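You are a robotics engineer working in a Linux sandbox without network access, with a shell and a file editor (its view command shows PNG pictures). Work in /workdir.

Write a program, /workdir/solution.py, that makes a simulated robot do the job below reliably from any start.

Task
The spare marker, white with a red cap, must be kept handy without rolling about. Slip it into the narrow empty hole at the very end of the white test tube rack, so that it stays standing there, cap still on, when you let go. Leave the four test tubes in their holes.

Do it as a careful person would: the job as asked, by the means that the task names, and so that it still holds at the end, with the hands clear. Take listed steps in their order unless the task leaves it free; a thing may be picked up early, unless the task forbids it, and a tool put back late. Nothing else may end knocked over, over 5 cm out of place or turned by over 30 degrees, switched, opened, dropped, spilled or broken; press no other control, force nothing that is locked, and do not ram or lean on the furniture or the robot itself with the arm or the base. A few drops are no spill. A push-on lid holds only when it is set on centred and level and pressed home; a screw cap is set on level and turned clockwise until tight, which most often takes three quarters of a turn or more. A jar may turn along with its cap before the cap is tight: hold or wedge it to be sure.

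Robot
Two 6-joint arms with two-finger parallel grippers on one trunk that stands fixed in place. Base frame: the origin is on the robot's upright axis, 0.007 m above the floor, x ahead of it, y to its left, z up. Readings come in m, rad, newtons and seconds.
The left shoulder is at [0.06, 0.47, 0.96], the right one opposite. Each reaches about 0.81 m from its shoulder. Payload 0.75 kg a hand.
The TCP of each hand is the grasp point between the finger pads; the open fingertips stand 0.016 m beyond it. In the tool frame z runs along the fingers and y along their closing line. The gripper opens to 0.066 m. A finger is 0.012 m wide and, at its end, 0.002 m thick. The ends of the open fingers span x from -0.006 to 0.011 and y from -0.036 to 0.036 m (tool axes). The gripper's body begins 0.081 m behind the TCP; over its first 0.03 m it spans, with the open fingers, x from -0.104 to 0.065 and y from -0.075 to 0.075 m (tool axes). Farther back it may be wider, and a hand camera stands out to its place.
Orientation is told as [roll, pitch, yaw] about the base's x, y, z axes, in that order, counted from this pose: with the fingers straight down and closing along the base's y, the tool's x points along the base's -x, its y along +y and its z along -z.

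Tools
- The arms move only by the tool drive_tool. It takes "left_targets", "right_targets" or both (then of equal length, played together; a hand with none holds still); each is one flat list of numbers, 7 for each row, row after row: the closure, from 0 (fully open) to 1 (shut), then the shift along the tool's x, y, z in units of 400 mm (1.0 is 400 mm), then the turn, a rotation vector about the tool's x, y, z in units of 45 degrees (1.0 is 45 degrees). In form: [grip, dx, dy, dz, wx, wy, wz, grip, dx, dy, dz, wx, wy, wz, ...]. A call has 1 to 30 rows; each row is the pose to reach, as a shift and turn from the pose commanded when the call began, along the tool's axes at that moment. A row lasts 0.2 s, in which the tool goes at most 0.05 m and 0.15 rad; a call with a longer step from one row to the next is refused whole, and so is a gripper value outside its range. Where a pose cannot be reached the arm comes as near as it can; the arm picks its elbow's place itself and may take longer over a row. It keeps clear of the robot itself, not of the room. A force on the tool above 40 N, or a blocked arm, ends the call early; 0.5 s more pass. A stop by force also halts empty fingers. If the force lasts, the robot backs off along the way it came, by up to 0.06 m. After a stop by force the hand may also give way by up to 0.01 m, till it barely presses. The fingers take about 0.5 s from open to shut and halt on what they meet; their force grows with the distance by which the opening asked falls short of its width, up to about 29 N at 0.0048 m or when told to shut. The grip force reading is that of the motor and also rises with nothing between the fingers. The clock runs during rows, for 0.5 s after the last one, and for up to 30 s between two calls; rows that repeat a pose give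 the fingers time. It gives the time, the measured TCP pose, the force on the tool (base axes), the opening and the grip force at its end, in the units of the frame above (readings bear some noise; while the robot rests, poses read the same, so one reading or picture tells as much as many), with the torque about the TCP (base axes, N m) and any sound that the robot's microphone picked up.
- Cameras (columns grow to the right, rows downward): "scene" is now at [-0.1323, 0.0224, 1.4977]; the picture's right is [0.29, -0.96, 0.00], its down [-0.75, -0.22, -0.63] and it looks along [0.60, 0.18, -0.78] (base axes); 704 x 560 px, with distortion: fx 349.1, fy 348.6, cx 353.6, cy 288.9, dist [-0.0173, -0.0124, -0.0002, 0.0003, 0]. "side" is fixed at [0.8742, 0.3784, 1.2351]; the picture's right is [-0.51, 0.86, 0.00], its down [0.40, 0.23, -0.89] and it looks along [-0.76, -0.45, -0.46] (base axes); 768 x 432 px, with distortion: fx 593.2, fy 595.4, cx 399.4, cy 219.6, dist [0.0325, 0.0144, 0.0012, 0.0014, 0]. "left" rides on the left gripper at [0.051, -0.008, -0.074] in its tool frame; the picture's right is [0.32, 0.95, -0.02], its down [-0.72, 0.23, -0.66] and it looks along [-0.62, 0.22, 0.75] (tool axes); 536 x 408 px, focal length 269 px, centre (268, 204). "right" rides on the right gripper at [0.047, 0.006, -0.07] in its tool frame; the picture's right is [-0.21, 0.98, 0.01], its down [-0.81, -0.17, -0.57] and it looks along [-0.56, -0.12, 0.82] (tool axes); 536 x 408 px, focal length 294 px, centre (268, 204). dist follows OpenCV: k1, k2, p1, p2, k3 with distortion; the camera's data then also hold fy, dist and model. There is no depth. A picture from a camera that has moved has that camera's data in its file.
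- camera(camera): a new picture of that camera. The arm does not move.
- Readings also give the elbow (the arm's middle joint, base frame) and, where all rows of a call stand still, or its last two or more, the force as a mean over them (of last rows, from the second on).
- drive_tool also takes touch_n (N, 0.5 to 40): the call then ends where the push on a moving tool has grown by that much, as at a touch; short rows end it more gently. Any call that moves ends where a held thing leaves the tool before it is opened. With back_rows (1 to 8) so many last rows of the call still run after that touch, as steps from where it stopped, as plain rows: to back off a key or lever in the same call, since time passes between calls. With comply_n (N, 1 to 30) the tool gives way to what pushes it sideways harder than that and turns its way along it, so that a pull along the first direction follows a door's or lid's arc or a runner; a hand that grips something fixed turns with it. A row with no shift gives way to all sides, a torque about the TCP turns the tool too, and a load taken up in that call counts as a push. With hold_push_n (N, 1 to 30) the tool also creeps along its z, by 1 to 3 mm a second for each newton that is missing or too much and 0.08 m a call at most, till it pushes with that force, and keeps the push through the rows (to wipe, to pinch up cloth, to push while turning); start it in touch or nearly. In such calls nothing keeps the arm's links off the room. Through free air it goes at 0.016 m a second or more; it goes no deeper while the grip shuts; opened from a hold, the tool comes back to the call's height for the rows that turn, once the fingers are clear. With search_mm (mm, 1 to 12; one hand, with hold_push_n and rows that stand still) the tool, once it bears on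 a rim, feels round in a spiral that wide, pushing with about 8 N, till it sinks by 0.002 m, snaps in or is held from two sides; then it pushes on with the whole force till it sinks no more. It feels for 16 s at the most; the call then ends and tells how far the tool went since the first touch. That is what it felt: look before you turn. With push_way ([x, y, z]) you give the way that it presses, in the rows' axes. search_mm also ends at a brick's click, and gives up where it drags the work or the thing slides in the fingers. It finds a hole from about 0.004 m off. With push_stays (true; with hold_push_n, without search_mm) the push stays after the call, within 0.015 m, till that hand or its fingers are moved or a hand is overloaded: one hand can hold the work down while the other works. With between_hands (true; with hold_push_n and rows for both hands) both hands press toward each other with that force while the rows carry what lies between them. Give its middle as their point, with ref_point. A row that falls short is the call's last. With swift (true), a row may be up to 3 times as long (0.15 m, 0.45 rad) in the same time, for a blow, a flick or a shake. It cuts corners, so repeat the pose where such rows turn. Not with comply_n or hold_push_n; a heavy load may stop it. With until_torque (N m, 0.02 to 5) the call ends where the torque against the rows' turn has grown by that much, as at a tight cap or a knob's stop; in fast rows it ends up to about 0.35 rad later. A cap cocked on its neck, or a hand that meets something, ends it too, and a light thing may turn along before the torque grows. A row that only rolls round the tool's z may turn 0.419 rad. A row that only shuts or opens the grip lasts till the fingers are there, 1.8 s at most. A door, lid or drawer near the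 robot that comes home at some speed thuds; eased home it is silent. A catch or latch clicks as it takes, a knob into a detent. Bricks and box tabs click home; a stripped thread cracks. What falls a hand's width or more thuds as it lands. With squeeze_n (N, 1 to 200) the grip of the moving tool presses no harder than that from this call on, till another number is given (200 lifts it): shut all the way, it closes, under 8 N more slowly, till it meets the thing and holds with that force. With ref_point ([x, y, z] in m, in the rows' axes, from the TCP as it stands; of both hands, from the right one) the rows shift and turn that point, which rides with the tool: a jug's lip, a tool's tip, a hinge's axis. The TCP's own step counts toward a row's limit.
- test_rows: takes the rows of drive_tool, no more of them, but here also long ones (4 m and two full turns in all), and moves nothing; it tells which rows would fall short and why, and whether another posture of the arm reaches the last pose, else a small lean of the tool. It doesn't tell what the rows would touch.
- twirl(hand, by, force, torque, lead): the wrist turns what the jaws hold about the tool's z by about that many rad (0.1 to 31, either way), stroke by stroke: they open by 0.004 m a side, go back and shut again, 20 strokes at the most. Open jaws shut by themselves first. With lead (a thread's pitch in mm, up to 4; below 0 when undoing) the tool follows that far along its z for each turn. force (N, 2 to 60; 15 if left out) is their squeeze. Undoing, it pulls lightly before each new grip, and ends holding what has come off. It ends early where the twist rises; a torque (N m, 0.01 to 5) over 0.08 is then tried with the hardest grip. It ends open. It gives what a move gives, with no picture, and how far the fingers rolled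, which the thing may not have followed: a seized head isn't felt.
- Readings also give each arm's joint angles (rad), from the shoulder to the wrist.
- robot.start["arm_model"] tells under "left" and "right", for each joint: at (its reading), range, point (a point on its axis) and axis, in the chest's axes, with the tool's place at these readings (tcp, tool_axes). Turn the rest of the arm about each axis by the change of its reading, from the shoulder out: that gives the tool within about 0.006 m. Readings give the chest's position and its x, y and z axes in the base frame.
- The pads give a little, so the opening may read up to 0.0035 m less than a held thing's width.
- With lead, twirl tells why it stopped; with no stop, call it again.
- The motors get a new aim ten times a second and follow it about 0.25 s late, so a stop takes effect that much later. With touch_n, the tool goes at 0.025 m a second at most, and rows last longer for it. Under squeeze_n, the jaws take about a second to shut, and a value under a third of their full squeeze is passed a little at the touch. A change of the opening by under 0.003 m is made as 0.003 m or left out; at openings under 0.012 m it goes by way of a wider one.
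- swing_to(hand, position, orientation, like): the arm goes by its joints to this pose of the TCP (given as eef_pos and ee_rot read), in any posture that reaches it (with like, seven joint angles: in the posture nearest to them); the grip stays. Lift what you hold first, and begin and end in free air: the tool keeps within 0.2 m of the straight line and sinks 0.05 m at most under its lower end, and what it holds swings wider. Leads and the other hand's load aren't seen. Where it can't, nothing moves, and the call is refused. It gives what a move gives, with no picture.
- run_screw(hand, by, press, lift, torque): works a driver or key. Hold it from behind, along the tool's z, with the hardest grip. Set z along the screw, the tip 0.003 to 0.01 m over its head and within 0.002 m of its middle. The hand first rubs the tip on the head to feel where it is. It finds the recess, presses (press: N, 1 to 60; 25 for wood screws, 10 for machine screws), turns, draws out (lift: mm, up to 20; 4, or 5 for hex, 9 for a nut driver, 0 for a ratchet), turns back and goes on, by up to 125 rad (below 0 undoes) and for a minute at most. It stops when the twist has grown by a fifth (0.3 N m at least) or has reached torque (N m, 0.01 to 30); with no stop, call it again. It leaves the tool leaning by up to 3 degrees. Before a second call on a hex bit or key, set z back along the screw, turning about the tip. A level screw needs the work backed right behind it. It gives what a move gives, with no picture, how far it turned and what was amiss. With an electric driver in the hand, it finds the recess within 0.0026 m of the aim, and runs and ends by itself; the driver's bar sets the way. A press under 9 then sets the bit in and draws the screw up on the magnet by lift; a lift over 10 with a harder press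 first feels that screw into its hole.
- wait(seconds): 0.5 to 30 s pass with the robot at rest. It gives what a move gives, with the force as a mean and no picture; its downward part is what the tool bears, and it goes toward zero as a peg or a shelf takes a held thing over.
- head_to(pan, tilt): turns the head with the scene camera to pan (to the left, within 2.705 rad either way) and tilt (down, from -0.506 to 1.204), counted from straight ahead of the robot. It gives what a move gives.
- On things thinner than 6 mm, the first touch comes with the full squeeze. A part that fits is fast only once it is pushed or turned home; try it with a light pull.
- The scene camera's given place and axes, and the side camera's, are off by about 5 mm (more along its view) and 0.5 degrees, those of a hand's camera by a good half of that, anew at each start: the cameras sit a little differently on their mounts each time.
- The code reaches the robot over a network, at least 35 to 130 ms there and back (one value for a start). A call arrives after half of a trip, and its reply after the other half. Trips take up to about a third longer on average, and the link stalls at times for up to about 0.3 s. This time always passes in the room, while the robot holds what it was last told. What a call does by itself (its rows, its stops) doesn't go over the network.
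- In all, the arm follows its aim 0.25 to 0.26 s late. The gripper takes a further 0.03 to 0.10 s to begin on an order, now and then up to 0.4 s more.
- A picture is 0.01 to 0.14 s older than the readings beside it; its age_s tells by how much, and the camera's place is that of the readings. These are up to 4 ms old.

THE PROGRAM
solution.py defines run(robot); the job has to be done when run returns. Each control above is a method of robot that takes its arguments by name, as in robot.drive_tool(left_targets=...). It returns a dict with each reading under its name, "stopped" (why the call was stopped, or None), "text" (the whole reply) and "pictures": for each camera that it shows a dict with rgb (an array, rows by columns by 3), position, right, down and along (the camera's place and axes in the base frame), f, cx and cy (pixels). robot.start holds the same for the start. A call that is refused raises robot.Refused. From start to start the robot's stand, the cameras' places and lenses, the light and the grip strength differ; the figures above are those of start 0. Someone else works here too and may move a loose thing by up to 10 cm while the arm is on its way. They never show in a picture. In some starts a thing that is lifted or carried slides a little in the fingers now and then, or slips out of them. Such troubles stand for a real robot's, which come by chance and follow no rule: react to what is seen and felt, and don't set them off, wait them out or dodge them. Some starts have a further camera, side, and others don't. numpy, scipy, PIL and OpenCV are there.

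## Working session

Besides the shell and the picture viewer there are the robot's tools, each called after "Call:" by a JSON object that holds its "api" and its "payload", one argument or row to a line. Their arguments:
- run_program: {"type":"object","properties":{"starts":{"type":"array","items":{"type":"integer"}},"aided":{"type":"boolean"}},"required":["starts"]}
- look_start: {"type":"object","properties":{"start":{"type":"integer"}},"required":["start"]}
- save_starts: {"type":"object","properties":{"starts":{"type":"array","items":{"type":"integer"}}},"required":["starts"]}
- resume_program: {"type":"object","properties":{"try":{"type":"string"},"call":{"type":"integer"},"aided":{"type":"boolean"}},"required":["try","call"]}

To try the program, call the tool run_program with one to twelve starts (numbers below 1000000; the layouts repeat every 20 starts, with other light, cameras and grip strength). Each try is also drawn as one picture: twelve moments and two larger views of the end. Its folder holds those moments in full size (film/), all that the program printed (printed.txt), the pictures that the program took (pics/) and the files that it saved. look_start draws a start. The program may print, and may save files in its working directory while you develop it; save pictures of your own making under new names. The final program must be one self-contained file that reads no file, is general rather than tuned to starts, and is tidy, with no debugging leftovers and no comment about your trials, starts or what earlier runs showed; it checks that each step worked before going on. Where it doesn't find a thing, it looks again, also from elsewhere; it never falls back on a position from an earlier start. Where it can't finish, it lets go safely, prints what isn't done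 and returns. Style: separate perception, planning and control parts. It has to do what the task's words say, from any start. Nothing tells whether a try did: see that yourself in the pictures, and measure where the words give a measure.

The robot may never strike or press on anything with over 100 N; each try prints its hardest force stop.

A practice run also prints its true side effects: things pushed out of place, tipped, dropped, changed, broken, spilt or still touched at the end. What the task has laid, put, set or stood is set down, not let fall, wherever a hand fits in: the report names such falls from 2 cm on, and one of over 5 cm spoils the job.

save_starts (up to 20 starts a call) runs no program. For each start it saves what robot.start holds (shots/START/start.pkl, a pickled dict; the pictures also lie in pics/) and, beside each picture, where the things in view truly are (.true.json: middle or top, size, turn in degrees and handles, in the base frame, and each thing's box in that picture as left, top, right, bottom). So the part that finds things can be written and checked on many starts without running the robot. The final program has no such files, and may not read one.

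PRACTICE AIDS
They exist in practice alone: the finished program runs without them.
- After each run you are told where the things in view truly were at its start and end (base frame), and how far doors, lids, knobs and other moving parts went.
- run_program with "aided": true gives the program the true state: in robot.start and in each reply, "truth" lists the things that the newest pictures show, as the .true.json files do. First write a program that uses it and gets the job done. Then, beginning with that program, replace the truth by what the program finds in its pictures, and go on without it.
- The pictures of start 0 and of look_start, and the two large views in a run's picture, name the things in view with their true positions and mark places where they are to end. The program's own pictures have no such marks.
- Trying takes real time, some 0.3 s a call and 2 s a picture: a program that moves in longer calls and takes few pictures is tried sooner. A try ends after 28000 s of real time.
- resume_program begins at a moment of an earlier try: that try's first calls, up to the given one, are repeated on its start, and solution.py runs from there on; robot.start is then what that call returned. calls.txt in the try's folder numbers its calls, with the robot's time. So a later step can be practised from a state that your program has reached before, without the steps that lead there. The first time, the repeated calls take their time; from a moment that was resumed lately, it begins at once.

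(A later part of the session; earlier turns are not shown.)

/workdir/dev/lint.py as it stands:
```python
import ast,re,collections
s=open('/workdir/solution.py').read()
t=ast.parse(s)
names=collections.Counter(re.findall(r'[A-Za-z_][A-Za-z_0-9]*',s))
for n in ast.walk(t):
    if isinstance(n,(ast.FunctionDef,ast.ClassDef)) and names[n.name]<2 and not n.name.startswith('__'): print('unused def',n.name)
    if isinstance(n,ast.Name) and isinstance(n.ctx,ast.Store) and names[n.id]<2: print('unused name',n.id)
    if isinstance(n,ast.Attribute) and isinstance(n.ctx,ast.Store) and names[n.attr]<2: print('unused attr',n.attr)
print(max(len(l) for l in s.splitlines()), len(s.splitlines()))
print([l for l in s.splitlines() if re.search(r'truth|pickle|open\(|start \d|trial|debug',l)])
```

Call:
{"api": "run_program", "payload": {
  "starts": [523,524,525,526,527,528,529,530,7441,88813,120016,654319]
}}

```text
start 523: the program ran to its end; ended at 176 s after 86 calls; force stops 0; side effects: none; picture: runs/019_start523/film.png
truly, at the start (base frame, m): marker middle [0.343, -0.03, 0.811], turned -88.0 degrees; sixth rack hole top [0.483, 0.113, 0.808], turned -79.0 degrees; test tube middle [0.458, 0.241, 0.883], turned -79.0 degrees; test tube middle [0.463, 0.215, 0.883], turned -79.0 degrees; test tube middle [0.468, 0.19, 0.883], turned -79.0 degrees; test tube middle [0.473, 0.164, 0.883], turned -79.0 degrees; marker cap middle [0.291, -0.032, 0.811], turned -88.0 degrees; test tube rack middle [0.471, 0.177, 0.841], turned -79.0 degrees; stirring rod middle [0.543, -0.177, 0.807], turned -69.0 degrees; conical flask middle [0.576, 0.066, 0.876], turned -62.0 degrees; conical flask middle [0.618, -0.146, 0.876], turned -113.0 degrees; lab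 beaker middle [0.607, 0.33, 0.851], turned -44.0 degrees; bottle cap middle [0.621, 0.454, 0.957], turned -27.0 degrees; lab beaker middle [0.672, 0.215, 0.851], turned -49.0 degrees; sample bottle middle [0.621, 0.455, 0.883], turned -27.0 degrees; conical flask middle [0.718, -0.041, 0.876], turned -21.0 degrees
truly, at the end (base frame, m): marker middle [0.484, 0.114, 0.87], turned 30.0 degrees; sixth rack hole top [0.483, 0.113, 0.808], turned -79.0 degrees; test tube middle [0.458, 0.241, 0.883], turned -79.0 degrees; test tube middle [0.463, 0.215, 0.883], turned -79.0 degrees; test tube middle [0.468, 0.19, 0.883], turned -79.0 degrees; test tube middle [0.473, 0.164, 0.883], turned -79.0 degrees; marker cap middle [0.484, 0.114, 0.923], turned 30.0 degrees; test tube rack middle [0.471, 0.177, 0.841], turned -79.0 degrees; lab beaker middle [0.607, 0.33, 0.851], turned -44.0 degrees; stirring rod middle [0.543, -0.177, 0.807], turned -69.0 degrees; sample bottle middle [0.621, 0.455, 0.883], turned -27.0 degrees; conical flask middle [0.618, -0.146, 0.876], turned -113.0 degrees; sample bottle middle [0.596, 0.549, 0.883], turned -96.0 degrees; dial middle [0.676, -0.359, 0.852], turned to 0.0 degrees (shut 0.0, open 355.0); distiller power switch middle [0.67, -0.493, 0.897], turned to -0.0 degrees (shut 0.0, open 50.0)
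truly, parts that move: dial turns from 0 (shut) to 355 (open) degrees: 0 at the start, 0 to 0 on the way, 0 at the end; distiller power switch turns from 0 (shut) to 50 (open) degrees: -0 at the start, -0 to -0 on the way, -0 at the end; right glassware cupboard door turns from 0 (shut) to 108 (open) degrees: 0 at the start, 0 to 0 on the way, 0 at the end; left glassware cupboard door turns from 0 (shut) to 108 (open) degrees: 0 at the start, 0 to 0 on the way, 0 at the end
Starting again: stopped in row 4 (right hand): the held thing left the tool; the commanded pose is now the measured one
The marker stands in the end hole of the rack.

start 524: the program ran to its end; ended at 179 s after 92 calls; force stops 0; side effects: none; picture: runs/019_start524/film.png
truly, at the start (base frame, m): marker middle [0.374, 0.0, 0.817], turned -87.0 degrees; sixth rack hole top [0.485, 0.152, 0.814], turned -101.0 degrees; marker cap middle [0.322, -0.002, 0.817], turned -87.0 degrees; test tube middle [0.495, 0.203, 0.889], turned -101.0 degrees; test tube middle [0.5, 0.228, 0.889], turned -101.0 degrees; test tube middle [0.505, 0.254, 0.889], turned -101.0 degrees; test tube middle [0.51, 0.279, 0.889], turned -101.0 degrees; test tube rack middle [0.498, 0.215, 0.847], turned -101.0 degrees; lab beaker middle [0.623, 0.297, 0.857], turned -84.0 degrees; stirring rod middle [0.628, -0.236, 0.813], turned -78.0 degrees; conical flask middle [0.684, 0.147, 0.882], turned -129.0 degrees; conical flask middle [0.71, -0.096, 0.882], turned -139.0 degrees; conical flask middle [0.725, 0.035, 0.882], turned -104.0 degrees; lab beaker middle [0.725, 0.323, 0.857], turned 37.0 degrees; sample bottle middle [0.662, 0.479, 0.889], turned -91.0 degrees
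truly, at the end (base frame, m): marker middle [0.483, 0.152, 0.876], turned 52.0 degrees; sixth rack hole top [0.485, 0.152, 0.814], turned -101.0 degrees; test tube middle [0.51, 0.279, 0.889], turned -101.0 degrees; test tube middle [0.505, 0.254, 0.889], turned -101.0 degrees; test tube middle [0.5, 0.228, 0.889], turned -101.0 degrees; marker cap middle [0.483, 0.152, 0.929], turned 52.0 degrees; test tube middle [0.495, 0.203, 0.889], turned -101.0 degrees; test tube rack middle [0.498, 0.216, 0.847], turned -101.0 degrees; lab beaker middle [0.623, 0.297, 0.857], turned -84.0 degrees; bottle cap middle [0.662, 0.479, 0.963], turned -91.0 degrees; stirring rod middle [0.628, -0.236, 0.813], turned -78.0 degrees; sample bottle middle [0.662, 0.479, 0.889], turned -91.0 degrees
truly, parts that move: right glassware cupboard door turns from 0 (shut) to 108 (open) degrees: 0 at the start, 0 to 0 on the way, 0 at the end; left glassware cupboard door turns from 0 (shut) to 108 (open) degrees: 0 at the start, 0 to 0 on the way, 0 at the end
Starting again: stopped in row 5 (left hand): the held thing left the tool; the commanded pose is now the measured one
The marker stands in the end hole of the rack.

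start 525: the program ran to its end; ended at 233 s after 116 calls; force stops 0; side effects: none; picture: runs/019_start525/film.png
truly, at the start (base frame, m): marker middle [0.327, -0.127, 0.805], turned -96.0 degrees; sixth rack hole top [0.477, -0.014, 0.802], turned -79.0 degrees; test tube middle [0.456, 0.088, 0.877], turned -79.0 degrees; test tube middle [0.461, 0.063, 0.877], turned -79.0 degrees; test tube middle [0.451, 0.114, 0.877], turned -79.0 degrees; test tube middle [0.466, 0.037, 0.877], turned -79.0 degrees; conical flask middle [0.575, -0.283, 0.87], turned -143.0 degrees; stirring rod middle [0.508, -0.325, 0.801], turned -74.0 degrees; test tube rack middle [0.464, 0.05, 0.835], turned -79.0 degrees; marker cap middle [0.275, -0.121, 0.805], turned -96.0 degrees; conical flask middle [0.585, -0.068, 0.87], turned -81.0 degrees; conical flask middle [0.705, -0.199, 0.87], turned -42.0 degrees; dial middle [0.616, -0.496, 0.845], turned to 0.0 degrees (shut 0.0, open 355.0); marker middle [0.682, -0.39, 0.805], turned 64.0 degrees; kitchen timer middle [0.616, -0.496, 0.815], turned -111.0 degrees; lab beaker middle [0.625, 0.17, 0.845], turned -33.0 degrees
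truly, at the end (base frame, m): marker middle [0.476, -0.013, 0.864], turned 110.0 degrees; sixth rack hole top [0.477, -0.014, 0.802], turned -79.0 degrees; test tube middle [0.451, 0.114, 0.877], turned -79.0 degrees; test tube middle [0.456, 0.088, 0.877], turned -79.0 degrees; stirring rod middle [0.508, -0.325, 0.801], turned -74.0 degrees; test tube middle [0.461, 0.063, 0.877], turned -79.0 degrees; conical flask middle [0.575, -0.283, 0.87], turned -143.0 degrees; bottle cap middle [0.653, 0.415, 0.951], turned -104.0 degrees; bottle cap middle [0.671, 0.306, 0.951], turned -131.0 degrees; test tube middle [0.466, 0.037, 0.877], turned -79.0 degrees; test tube rack middle [0.464, 0.05, 0.835], turned -79.0 degrees; marker cap middle [0.476, -0.013, 0.916], turned 110.0 degrees; sample bottle middle [0.653, 0.415, 0.877], turned -104.0 degrees; sample bottle middle [0.671, 0.306, 0.877], turned -131.0 degrees; lab beaker middle [0.625, 0.17, 0.845], turned -33.0 degrees; dial middle [0.616, -0.496, 0.845], turned to 0.0 degrees (shut 0.0, open 355.0)
truly, parts that move: dial turns from 0 (shut) to 355 (open) degrees: 0 at the start, 0 to 0 on the way, 0 at the end; right glassware cupboard door turns from 0 (shut) to 108 (open) degrees: 0 at the start, 0 to 0 on the way, 0 at the end
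Starting again: stopped in row 1 (right hand): the held thing left the tool; the commanded pose is now the measured one
Starting again: stopped in row 5 (right hand): the held thing left the tool; the commanded pose is now the measured one
The marker stands in the end hole of the rack.

start 526: the program ran to its end; ended at 132 s after 72 calls; force stops 0; side effects: none; picture: runs/019_start526/film.png
truly, at the start (base frame, m): marker middle [0.31, -0.103, 0.817], turned -96.0 degrees; sixth rack hole top [0.422, 0.025, 0.814], turned -103.0 degrees; test tube middle [0.44, 0.101, 0.889], turned -103.0 degrees; test tube middle [0.434, 0.076, 0.889], turned -103.0 degrees; test tube middle [0.445, 0.126, 0.889], turned -103.0 degrees; test tube middle [0.451, 0.152, 0.889], turned -103.0 degrees; test tube rack middle [0.437, 0.088, 0.847], turned -103.0 degrees; marker cap middle [0.258, -0.098, 0.817], turned -96.0 degrees; lab beaker middle [0.56, 0.127, 0.857], turned -73.0 degrees; stirring rod middle [0.517, -0.368, 0.813], turned -84.0 degrees; conical flask middle [0.624, -0.245, 0.882], turned -132.0 degrees; conical flask middle [0.641, -0.127, 0.882], turned -59.0 degrees; conical flask middle [0.622, 0.032, 0.882], turned -44.0 degrees; dial middle [0.598, -0.473, 0.857], turned to 0.0 degrees (shut 0.0, open 355.0); marker middle [0.665, -0.367, 0.817], turned 64.0 degrees; bottle cap middle [0.648, 0.34, 0.963], turned -85.0 degrees
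truly, at the end (base frame, m): marker middle [0.425, 0.025, 0.876], turned 105.0 degrees; sixth rack hole top [0.422, 0.025, 0.814], turned -103.0 degrees; test tube middle [0.451, 0.152, 0.889], turned -103.0 degrees; test tube middle [0.445, 0.126, 0.889], turned -103.0 degrees; test tube middle [0.44, 0.101, 0.889], turned -103.0 degrees; test tube middle [0.434, 0.076, 0.889], turned -103.0 degrees; stirring rod middle [0.517, -0.368, 0.813], turned -84.0 degrees; marker cap middle [0.425, 0.025, 0.928], turned 105.0 degrees; bottle cap middle [0.648, 0.34, 0.963], turned -85.0 degrees; test tube rack middle [0.437, 0.088, 0.847], turned -103.0 degrees; bottle cap middle [0.636, 0.438, 0.963], turned -104.0 degrees; lab beaker middle [0.56, 0.127, 0.857], turned -73.0 degrees; sample bottle middle [0.648, 0.34, 0.889], turned -85.0 degrees; dial middle [0.598, -0.473, 0.857], turned to 0.0 degrees (shut 0.0, open 355.0); conical flask middle [0.624, -0.245, 0.882], turned -132.0 degrees; sample bottle middle [0.636, 0.438, 0.889], turned -104.0 degrees
truly, parts that move: dial turns from 0 (shut) to 355 (open) degrees: 0 at the start, 0 to 0 on the way, 0 at the end; right glassware cupboard door turns from 0 (shut) to 108 (open) degrees: 0 at the start, 0 to 0 on the way, 0 at the end
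The marker stands in the end hole of the rack.

start 527: the program ran to its end; ended at 128 s after 71 calls; force stops 0; side effects: none; picture: runs/019_start527/film.png
truly, at the start (base frame, m): marker middle [0.307, -0.018, 0.803], turned -92.0 degrees; sixth rack hole top [0.446, 0.122, 0.8], turned -89.0 degrees; test tube middle [0.444, 0.174, 0.875], turned -89.0 degrees; test tube middle [0.444, 0.2, 0.875], turned -89.0 degrees; marker cap middle [0.255, -0.016, 0.803], turned -92.0 degrees; test tube middle [0.443, 0.226, 0.875], turned -89.0 degrees; test tube middle [0.442, 0.252, 0.875], turned -89.0 degrees; test tube rack middle [0.444, 0.187, 0.833], turned -89.0 degrees; conical flask middle [0.54, -0.136, 0.868], turned -84.0 degrees; conical flask middle [0.556, 0.116, 0.868], turned -97.0 degrees; stirring rod middle [0.465, -0.276, 0.799], turned -79.0 degrees; lab beaker middle [0.631, 0.217, 0.843], turned -58.0 degrees; bottle cap middle [0.629, 0.446, 0.949], turned -41.0 degrees; conical flask middle [0.671, -0.066, 0.868], turned -89.0 degrees
truly, at the end (base frame, m): marker middle [0.444, 0.122, 0.862], turned 98.0 degrees; sixth rack hole top [0.446, 0.122, 0.8], turned -89.0 degrees; test tube middle [0.442, 0.252, 0.875], turned -89.0 degrees; test tube middle [0.443, 0.226, 0.875], turned -89.0 degrees; test tube middle [0.444, 0.2, 0.875], turned -89.0 degrees; test tube middle [0.444, 0.174, 0.875], turned -89.0 degrees; marker cap middle [0.444, 0.122, 0.914], turned 98.0 degrees; test tube rack middle [0.444, 0.187, 0.833], turned -89.0 degrees; stirring rod middle [0.465, -0.276, 0.799], turned -79.0 degrees; conical flask middle [0.54, -0.136, 0.868], turned -84.0 degrees; distiller power switch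 middle [0.601, -0.503, 0.889], turned to -0.0 degrees (shut 0.0, open 50.0); dial middle [0.616, -0.37, 0.843], turned to 0.0 degrees (shut 0.0, open 355.0); conical flask middle [0.556, 0.116, 0.868], turned -97.0 degrees; sample bottle middle [0.629, 0.446, 0.875], turned -41.0 degrees; kitchen timer middle [0.616, -0.37, 0.813], turned -107.0 degrees; lab beaker middle [0.631, 0.217, 0.843], turned -58.0 degrees
truly, parts that move: distiller power switch turns from 0 (shut) to 50 (open) degrees: -0 at the start, -0 to -0 on the way, -0 at the end; dial turns from 0 (shut) to 355 (open) degrees: 0 at the start, 0 to 0 on the way, 0 at the end; right glassware cupboard door turns from 0 (shut) to 108 (open) degrees: 0 at the start, 0 to 0 on the way, 0 at the end
The marker stands in the end hole of the rack.

start 528: the program ran to its end; ended at 134 s after 70 calls; force stops 0; side effects: none; picture: runs/019_start528/film.png
truly, at the start (base frame, m): marker middle [0.329, -0.097, 0.817], turned -97.0 degrees; sixth rack hole top [0.466, 0.019, 0.814], turned -92.0 degrees; test tube middle [0.471, 0.149, 0.889], turned -92.0 degrees; test tube middle [0.47, 0.123, 0.889], turned -92.0 degrees; test tube middle [0.469, 0.097, 0.889], turned -92.0 degrees; test tube middle [0.468, 0.071, 0.889], turned -92.0 degrees; test tube rack middle [0.468, 0.084, 0.847], turned -92.0 degrees; marker cap middle [0.277, -0.09, 0.817], turned -97.0 degrees; lab beaker middle [0.622, 0.107, 0.857], turned -114.0 degrees; conical flask middle [0.587, -0.041, 0.882], turned -139.0 degrees; stirring rod middle [0.517, -0.357, 0.813], turned -88.0 degrees; conical flask middle [0.624, -0.252, 0.882], turned -123.0 degrees; conical flask middle [0.648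, -0.144, 0.882], turned -82.0 degrees; bottle cap middle [0.672, 0.332, 0.963], turned -43.0 degrees; sample bottle middle [0.672, 0.332, 0.889], turned -43.0 degrees; lab beaker middle [0.738, 0.179, 0.857], turned 18.0 degrees
truly, at the end (base frame, m): marker middle [0.468, 0.02, 0.876], turned 105.0 degrees; sixth rack hole top [0.466, 0.019, 0.814], turned -92.0 degrees; test tube middle [0.471, 0.149, 0.889], turned -92.0 degrees; test tube middle [0.47, 0.123, 0.889], turned -92.0 degrees; test tube middle [0.469, 0.097, 0.889], turned -92.0 degrees; stirring rod middle [0.517, -0.357, 0.813], turned -88.0 degrees; test tube middle [0.468, 0.071, 0.889], turned -92.0 degrees; marker cap middle [0.468, 0.02, 0.929], turned 105.0 degrees; test tube rack middle [0.468, 0.084, 0.847], turned -92.0 degrees; bottle cap middle [0.672, 0.332, 0.963], turned -43.0 degrees; conical flask middle [0.624, -0.252, 0.882], turned -123.0 degrees; bottle cap middle [0.667, 0.438, 0.963], turned -105.0 degrees; dial middle [0.609, -0.472, 0.858], turned to 0.0 degrees (shut 0.0, open 355.0); kitchen timer middle [0.609, -0.472, 0.827], turned -112.0 degrees; sample bottle middle [0.672, 0.332, 0.889], turned -43.0 degrees; sample bottle middle [0.667, 0.438, 0.889], turned -105.0 degrees
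truly, parts that move: dial turns from 0 (shut) to 355 (open) degrees: 0 at the start, 0 to 0 on the way, 0 at the end; distiller power switch turns from 0 (shut) to 50 (open) degrees: -0 at the start, -0 to -0 on the way, -0 at the end; right glassware cupboard door turns from 0 (shut) to 108 (open) degrees: 0 at the start, 0 to 0 on the way, 0 at the end
The marker stands in the end hole of the rack.

start 529: the program ran to its end; ended at 127 s after 74 calls; force stops 0; side effects: none; picture: runs/019_start529/film.png
truly, at the start (base frame, m): marker middle [0.335, -0.023, 0.807], turned -86.0 degrees; sixth rack hole top [0.422, 0.124, 0.803], turned -100.0 degrees; marker cap middle [0.283, -0.027, 0.807], turned -86.0 degrees; test tube middle [0.432, 0.175, 0.878], turned -100.0 degrees; test tube middle [0.436, 0.2, 0.878], turned -100.0 degrees; test tube middle [0.441, 0.226, 0.878], turned -100.0 degrees; test tube middle [0.446, 0.251, 0.878], turned -100.0 degrees; test tube rack middle [0.434, 0.188, 0.837], turned -100.0 degrees; stirring rod middle [0.53, -0.207, 0.803], turned -109.0 degrees; conical flask middle [0.582, 0.077, 0.872], turned -122.0 degrees; conical flask middle [0.654, -0.119, 0.872], turned -78.0 degrees; lab beaker middle [0.559, 0.272, 0.847], turned -57.0 degrees; conical flask middle [0.694, -0.012, 0.872], turned -122.0 degrees; bottle cap middle [0.592, 0.473, 0.953], turned -126.0 degrees; marker middle [0.73, -0.22, 0.807], turned 75.0 degrees; dial middle [0.684, -0.336, 0.847], turned to 0.0 degrees (shut 0.0, open 355.0)
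truly, at the end (base frame, m): marker middle [0.422, 0.125, 0.866], turned 103.0 degrees; sixth rack hole top [0.422, 0.124, 0.803], turned -100.0 degrees; test tube middle [0.446, 0.251, 0.878], turned -100.0 degrees; test tube middle [0.441, 0.226, 0.878], turned -100.0 degrees; test tube middle [0.436, 0.2, 0.878], turned -100.0 degrees; test tube middle [0.432, 0.175, 0.878], turned -100.0 degrees; marker cap middle [0.422, 0.125, 0.918], turned 103.0 degrees; test tube rack middle [0.434, 0.188, 0.837], turned -100.0 degrees; bottle cap middle [0.592, 0.473, 0.953], turned -126.0 degrees; lab beaker middle [0.559, 0.272, 0.847], turned -57.0 degrees; bottle cap middle [0.561, 0.567, 0.953], turned -93.0 degrees; stirring rod middle [0.53, -0.207, 0.803], turned -109.0 degrees; sample bottle middle [0.592, 0.473, 0.878], turned -126.0 degrees; sample bottle middle [0.561, 0.567, 0.878], turned -93.0 degrees; lab beaker middle [0.656, 0.365, 0.847], turned 20.0 degrees; conical flask middle [0.582, 0.077, 0.872], turned -122.0 degrees
truly, parts that move: dial turns from 0 (shut) to 355 (open) degrees: 0 at the start, 0 to 0 on the way, 0 at the end; right glassware cupboard door turns from 0 (shut) to 108 (open) degrees: 0 at the start, 0 to 0 on the way, 0 at the end
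The marker stands in the end hole of the rack.

start 530: the program ran to its end; ended at 139 s after 71 calls; force stops 0; side effects: none; picture: runs/019_start530/film.png
truly, at the start (base frame, m): marker middle [0.32, -0.09, 0.812], turned -91.0 degrees; sixth rack hole top [0.419, 0.055, 0.808], turned -111.0 degrees; test tube middle [0.437, 0.104, 0.884], turned -111.0 degrees; test tube middle [0.446, 0.128, 0.884], turned -111.0 degrees; marker cap middle [0.268, -0.089, 0.812], turned -91.0 degrees; test tube middle [0.455, 0.153, 0.884], turned -111.0 degrees; test tube middle [0.464, 0.177, 0.884], turned -111.0 degrees; test tube rack middle [0.441, 0.116, 0.842], turned -111.0 degrees; stirring rod middle [0.473, -0.288, 0.808], turned -65.0 degrees; conical flask middle [0.579, 0.03, 0.877], turned -107.0 degrees; conical flask middle [0.604, -0.23, 0.877], turned -92.0 degrees; lab beaker middle [0.631, 0.163, 0.852], turned -138.0 degrees; lab beaker middle [0.613, 0.266, 0.852], turned -25.0 degrees
truly, at the end (base frame, m): marker middle [0.418, 0.055, 0.871], turned 108.0 degrees; sixth rack hole top [0.418, 0.055, 0.808], turned -111.0 degrees; test tube middle [0.464, 0.176, 0.884], turned -111.0 degrees; test tube middle [0.455, 0.152, 0.884], turned -111.0 degrees; test tube middle [0.446, 0.128, 0.884], turned -111.0 degrees; stirring rod middle [0.473, -0.288, 0.808], turned -65.0 degrees; test tube middle [0.436, 0.103, 0.884], turned -111.0 degrees; marker cap middle [0.418, 0.055, 0.923], turned 108.0 degrees; test tube rack middle [0.441, 0.116, 0.842], turned -111.0 degrees; bottle cap middle [0.601, 0.476, 0.958], turned -99.0 degrees; bottle cap middle [0.635, 0.368, 0.958], turned -118.0 degrees; conical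 flask middle [0.604, -0.23, 0.877], turned -92.0 degrees; sample bottle middle [0.601, 0.476, 0.883], turned -99.0 degrees; lab beaker middle [0.613, 0.266, 0.852], turned -25.0 degrees; sample bottle middle [0.635, 0.368, 0.883], turned -118.0 degrees; dial middle [0.637, -0.435, 0.852], turned to 0.0 degrees (shut 0.0, open 355.0)
truly, parts that move: right glassware cupboard door turns from 0 (shut) to 108 (open) degrees: 0 at the start, 0 to 0 on the way, 0 at the end; dial turns from 0 (shut) to 355 (open) degrees: 0 at the start, 0 to 0 on the way, 0 at the end
The marker stands in the end hole of the rack.

start 7441: the program ran to its end; ended at 132 s after 78 calls; force stops 0; side effects: none; picture: runs/019_start7441/film.png
truly, at the start (base frame, m): marker middle [0.364, -0.003, 0.8], turned -89.0 degrees; sixth rack hole top [0.48, 0.139, 0.797], turned -89.0 degrees; test tube middle [0.476, 0.269, 0.872], turned -89.0 degrees; test tube middle [0.477, 0.243, 0.872], turned -89.0 degrees; test tube middle [0.478, 0.217, 0.872], turned -89.0 degrees; test tube middle [0.478, 0.191, 0.872], turned -89.0 degrees; marker cap middle [0.312, -0.004, 0.8], turned -89.0 degrees; test tube rack middle [0.478, 0.204, 0.83], turned -89.0 degrees; bottle cap middle [0.664, 0.48, 0.946], turned -66.0 degrees; lab beaker middle [0.663, 0.224, 0.84], turned -76.0 degrees; bottle cap middle [0.622, 0.574, 0.946], turned -97.0 degrees; sample bottle middle [0.664, 0.48, 0.872], turned -66.0 degrees; stirring rod middle [0.541, -0.276, 0.796], turned -120.0 degrees; sample bottle middle [0.622, 0.574, 0.872], turned -97.0 degrees; conical flask middle [0.689, 0.111, 0.865], turned -55.0 degrees; lab beaker middle [0.725, 0.393, 0.84], turned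 -64.0 degrees
truly, at the end (base frame, m): marker middle [0.481, 0.133, 0.859], turned 22.0 degrees; sixth rack hole top [0.48, 0.136, 0.797], turned -89.0 degrees; test tube middle [0.477, 0.266, 0.872], turned -89.0 degrees; test tube middle [0.477, 0.24, 0.872], turned -89.0 degrees; test tube middle [0.478, 0.214, 0.872], turned -89.0 degrees; test tube middle [0.479, 0.188, 0.872], turned -89.0 degrees; marker cap middle [0.481, 0.133, 0.912], turned 22.0 degrees; test tube rack middle [0.478, 0.201, 0.83], turned -89.0 degrees; stirring rod middle [0.541, -0.276, 0.796], turned -120.0 degrees
truly, parts that move: right glassware cupboard door turns from 0 (shut) to 108 (open) degrees: 0 at the start, 0 to 0 on the way, 0 at the end; left glassware cupboard door turns from 0 (shut) to 108 (open) degrees: 0 at the start, 0 to 0 on the way, 0 at the end
The marker stands in the end hole of the rack.

start 88813: the program ran to its end; ended at 126 s after 72 calls; force stops 0; side effects: none; picture: runs/019_start88813/film.png
truly, at the start (base frame, m): marker middle [0.334, 0.005, 0.813], turned -85.0 degrees; sixth rack hole top [0.438, 0.141, 0.809], turned -93.0 degrees; marker cap middle [0.282, 0.0, 0.813], turned -85.0 degrees; test tube middle [0.443, 0.245, 0.884], turned -93.0 degrees; test tube middle [0.442, 0.219, 0.884], turned -93.0 degrees; test tube middle [0.445, 0.271, 0.884], turned -93.0 degrees; test tube middle [0.441, 0.193, 0.884], turned -93.0 degrees; test tube rack middle [0.441, 0.206, 0.843], turned -93.0 degrees; stirring rod middle [0.527, -0.226, 0.809], turned -65.0 degrees; conical flask middle [0.617, -0.114, 0.878], turned -114.0 degrees; lab beaker middle [0.557, 0.307, 0.853], turned -43.0 degrees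; conical flask middle [0.667, -0.016, 0.878], turned -94.0 degrees; bottle cap middle [0.593, 0.499, 0.959], turned -139.0 degrees; conical flask middle [0.67, 0.135, 0.878], turned -77.0 degrees; sample bottle middle [0.593, 0.499, 0.884], turned -139.0 degrees; dial middle [0.688, -0.301, 0.853], turned to 0.0 degrees (shut 0.0, open 355.0)
truly, at the end (base frame, m): marker middle [0.439, 0.14, 0.872], turned 18.0 degrees; sixth rack hole top [0.438, 0.141, 0.809], turned -93.0 degrees; test tube middle [0.445, 0.271, 0.884], turned -93.0 degrees; test tube middle [0.443, 0.245, 0.884], turned -93.0 degrees; test tube middle [0.442, 0.219, 0.884], turned -93.0 degrees; test tube middle [0.441, 0.193, 0.884], turned -93.0 degrees; marker cap middle [0.439, 0.14, 0.924], turned 18.0 degrees; test tube rack middle [0.441, 0.206, 0.843], turned -93.0 degrees; lab beaker middle [0.557, 0.307, 0.853], turned -43.0 degrees; bottle cap middle [0.593, 0.499, 0.959], turned -139.0 degrees; stirring rod middle [0.527, -0.226, 0.809], turned -65.0 degrees; bottle cap middle [0.55, 0.599, 0.959], turned -92.0 degrees; sample bottle middle [0.593, 0.499, 0.884], turned -139.0 degrees; sample bottle middle [0.55, 0.599, 0.884], turned -92.0 degrees; lab beaker middle [0.659, 0.389, 0.853], turned 35.0 degrees; distiller power switch middle [0.691, -0.436, 0.899], turned to -0.0 degrees (shut 0.0, open 50.0)
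truly, parts that move: dial turns from 0 (shut) to 355 (open) degrees: 0 at the start, 0 to 0 on the way, 0 at the end; right glassware cupboard door turns from 0 (shut) to 108 (open) degrees: 0 at the start, 0 to 0 on the way, 0 at the end; left glassware cupboard door turns from 0 (shut) to 108 (open) degrees: 0 at the start, 0 to 0 on the way, 0 at the end; distiller power switch turns from 0 (shut) to 50 (open) degrees: -0 at the start, -0 to -0 on the way, -0 at the end
The marker stands in the end hole of the rack.

start 120016: the program ran to its end; ended at 138 s after 76 calls; force stops 0; side effects: none; picture: runs/019_start120016/film.png
truly, at the start (base frame, m): marker middle [0.311, 0.009, 0.798], turned -86.0 degrees; sixth rack hole top [0.403, 0.149, 0.795], turned -100.0 degrees; test tube middle [0.412, 0.2, 0.87], turned -100.0 degrees; test tube middle [0.416, 0.226, 0.87], turned -100.0 degrees; test tube middle [0.421, 0.251, 0.87], turned -100.0 degrees; marker cap middle [0.259, 0.005, 0.798], turned -86.0 degrees; test tube middle [0.425, 0.277, 0.87], turned -100.0 degrees; test tube rack middle [0.414, 0.213, 0.829], turned -100.0 degrees; conical flask middle [0.538, 0.185, 0.864], turned -100.0 degrees; conical flask middle [0.61, -0.106, 0.864], turned -89.0 degrees; conical flask middle [0.618, 0.006, 0.864], turned -33.0 degrees; lab beaker middle [0.572, 0.368, 0.839], turned -15.0 degrees; lab beaker middle [0.631, 0.274, 0.839], turned -136.0 degrees; stirring rod middle [0.547, -0.258, 0.795], turned -64.0 degrees
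truly, at the end (base frame, m): marker middle [0.402, 0.152, 0.858], turned 104.0 degrees; sixth rack hole top [0.403, 0.149, 0.795], turned -100.0 degrees; test tube middle [0.425, 0.277, 0.87], turned -100.0 degrees; test tube middle [0.42, 0.251, 0.87], turned -100.0 degrees; test tube middle [0.416, 0.226, 0.87], turned -100.0 degrees; marker cap middle [0.402, 0.152, 0.91], turned 104.0 degrees; test tube middle [0.412, 0.2, 0.87], turned -100.0 degrees; test tube rack middle [0.414, 0.213, 0.829], turned -100.0 degrees; conical flask middle [0.538, 0.185, 0.864], turned -100.0 degrees; lab beaker middle [0.572, 0.368, 0.839], turned -15.0 degrees; stirring rod middle [0.547, -0.258, 0.795], turned -64.0 degrees; sample bottle middle [0.579, 0.506, 0.87], turned -100.0 degrees; lab beaker middle [0.631, 0.274, 0.839], turned -136.0 degrees; distiller power switch middle [0.661, -0.437, 0.884], turned to -0.0 degrees (shut 0.0, open 50.0); sample bottle middle [0.536, 0.6, 0.87], turned -93.0 degrees; dial middle [0.66, -0.303, 0.839], turned to 0.0 degrees (shut 0.0, open 355.0)
truly, parts that move: distiller power switch turns from 0 (shut) to 50 (open) degrees: -0 at the start, -0 to -0 on the way, -0 at the end; right glassware cupboard door turns from 0 (shut) to 108 (open) degrees: 0 at the start, 0 to 0 on the way, 0 at the end; dial turns from 0 (shut) to 355 (open) degrees: 0 at the start, 0 to 0 on the way, 0 at the end
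The marker stands in the end hole of the rack.

start 654319: the program ran to its end; ended at 130 s after 76 calls; force stops 0; side effects: none; picture: runs/019_start654319/film.png
truly, at the start (base frame, m): marker middle [0.323, -0.024, 0.809], turned -84.0 degrees; sixth rack hole top [0.432, 0.135, 0.805], turned -71.0 degrees; marker cap middle [0.271, -0.029, 0.809], turned -84.0 degrees; test tube middle [0.408, 0.209, 0.881], turned -71.0 degrees; test tube middle [0.416, 0.184, 0.881], turned -71.0 degrees; test tube middle [0.399, 0.234, 0.881], turned -71.0 degrees; test tube middle [0.391, 0.258, 0.881], turned -71.0 degrees; stirring rod middle [0.545, -0.156, 0.805], turned -59.0 degrees; test tube rack middle [0.412, 0.197, 0.839], turned -71.0 degrees; conical flask middle [0.566, 0.079, 0.874], turned -138.0 degrees; conical flask middle [0.62, -0.11, 0.874], turned -93.0 degrees; lab beaker middle [0.539, 0.221, 0.849], turned -125.0 degrees; conical flask middle [0.696, -0.01, 0.874], turned -52.0 degrees; lab beaker middle [0.564, 0.34, 0.849], turned 18.0 degrees; bottle cap middle [0.567, 0.464, 0.955], turned -28.0 degrees; marker middle [0.722, -0.211, 0.809], turned 76.0 degrees
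truly, at the end (base frame, m): marker middle [0.434, 0.135, 0.868], turned 40.0 degrees; sixth rack hole top [0.433, 0.135, 0.805], turned -71.0 degrees; test tube middle [0.391, 0.258, 0.881], turned -71.0 degrees; test tube middle [0.399, 0.234, 0.881], turned -71.0 degrees; test tube middle [0.408, 0.209, 0.881], turned -71.0 degrees; test tube middle [0.416, 0.184, 0.881], turned -71.0 degrees; marker cap middle [0.434, 0.135, 0.92], turned 40.0 degrees; test tube rack middle [0.412, 0.197, 0.839], turned -71.0 degrees; bottle cap middle [0.567, 0.464, 0.955], turned -28.0 degrees; lab beaker middle [0.539, 0.221, 0.849], turned -125.0 degrees; lab beaker middle [0.564, 0.34, 0.849], turned 18.0 degrees; sample bottle middle [0.567, 0.464, 0.88], turned -28.0 degrees; stirring rod middle [0.545, -0.156, 0.805], turned -59.0 degrees; sample bottle middle [0.535, 0.572, 0.88], turned -92.0 degrees; conical flask middle [0.566, 0.079, 0.874], turned -138.0 degrees; dial middle [0.678, -0.328, 0.849], turned to 0.0 degrees (shut 0.0, open 355.0)
truly, parts that move: right glassware cupboard door turns from 0 (shut) to 108 (open) degrees: 0 at the start, 0 to 0 on the way, 0 at the end; left glassware cupboard door turns from 0 (shut) to 108 (open) degrees: 0 at the start, 0 to 0 on the way, 0 at the end; dial turns from 0 (shut) to 355 (open) degrees: 0 at the start, 0 to 0 on the way, 0 at the end; distiller power switch turns from 0 (shut) to 50 (open) degrees: -0 at the start, -0 to -0 on the way, -0 at the end
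The marker stands in the end hole of the rack.
```

View /workdir/runs/018_start521/film.png

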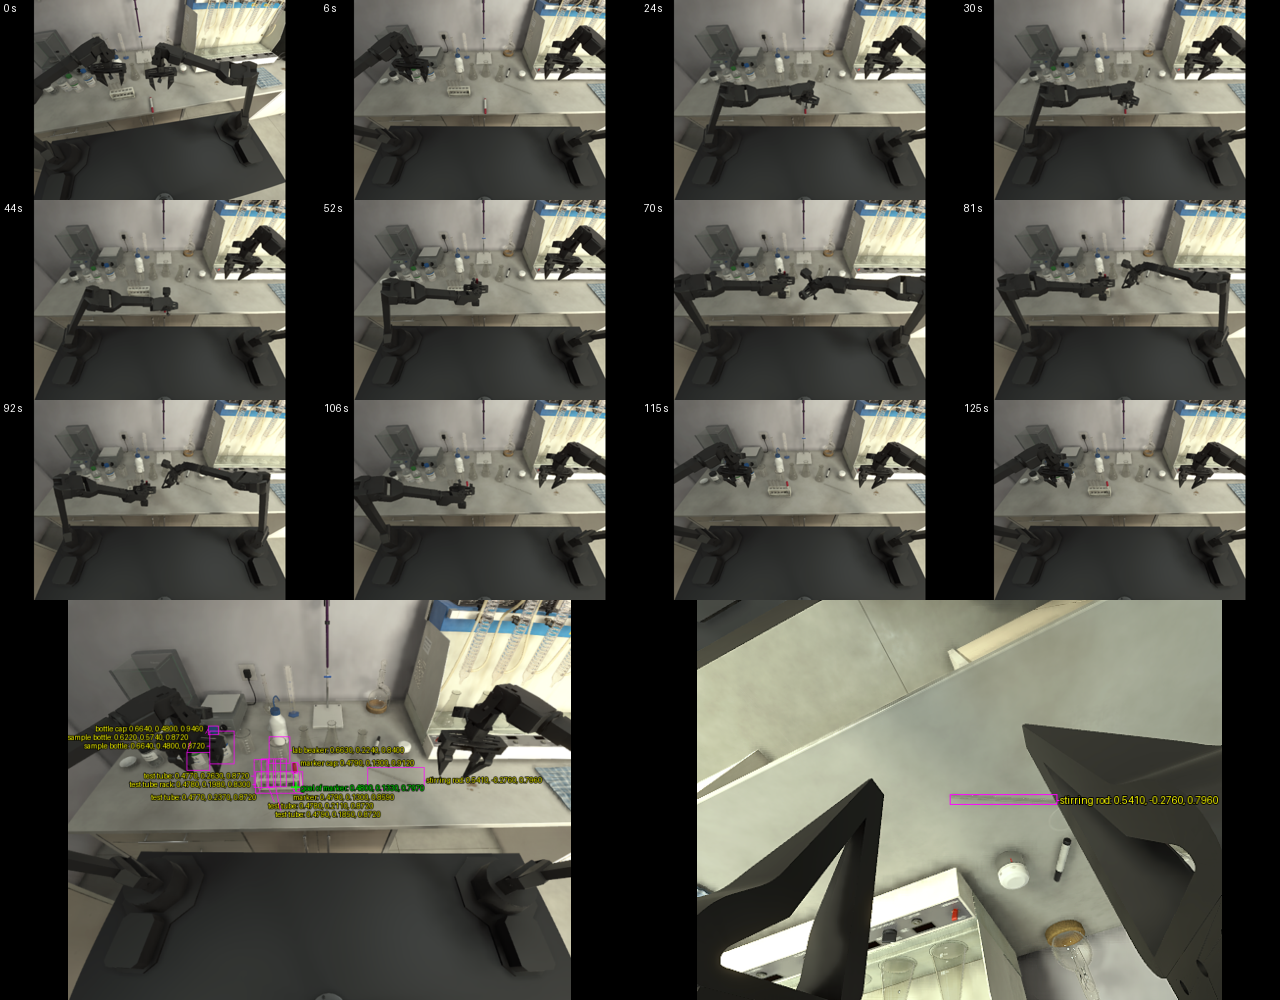

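```bash
cd /workdir && md5sum solution.py && python3 dev/lint.py && grep -c "left the tool" runs/01[89]_*/printed.txt | grep -v ":0"; grep -l "stands in the end hole" runs/01[89]_*/printed.txt | wc -l
```

```text
62926a1fc81c5bb9ba26af41f08c2005  solution.py
unused def run
119 1394
[]
runs/019_start523/printed.txt:1
runs/019_start524/printed.txt:1
runs/019_start525/printed.txt:2
24
```

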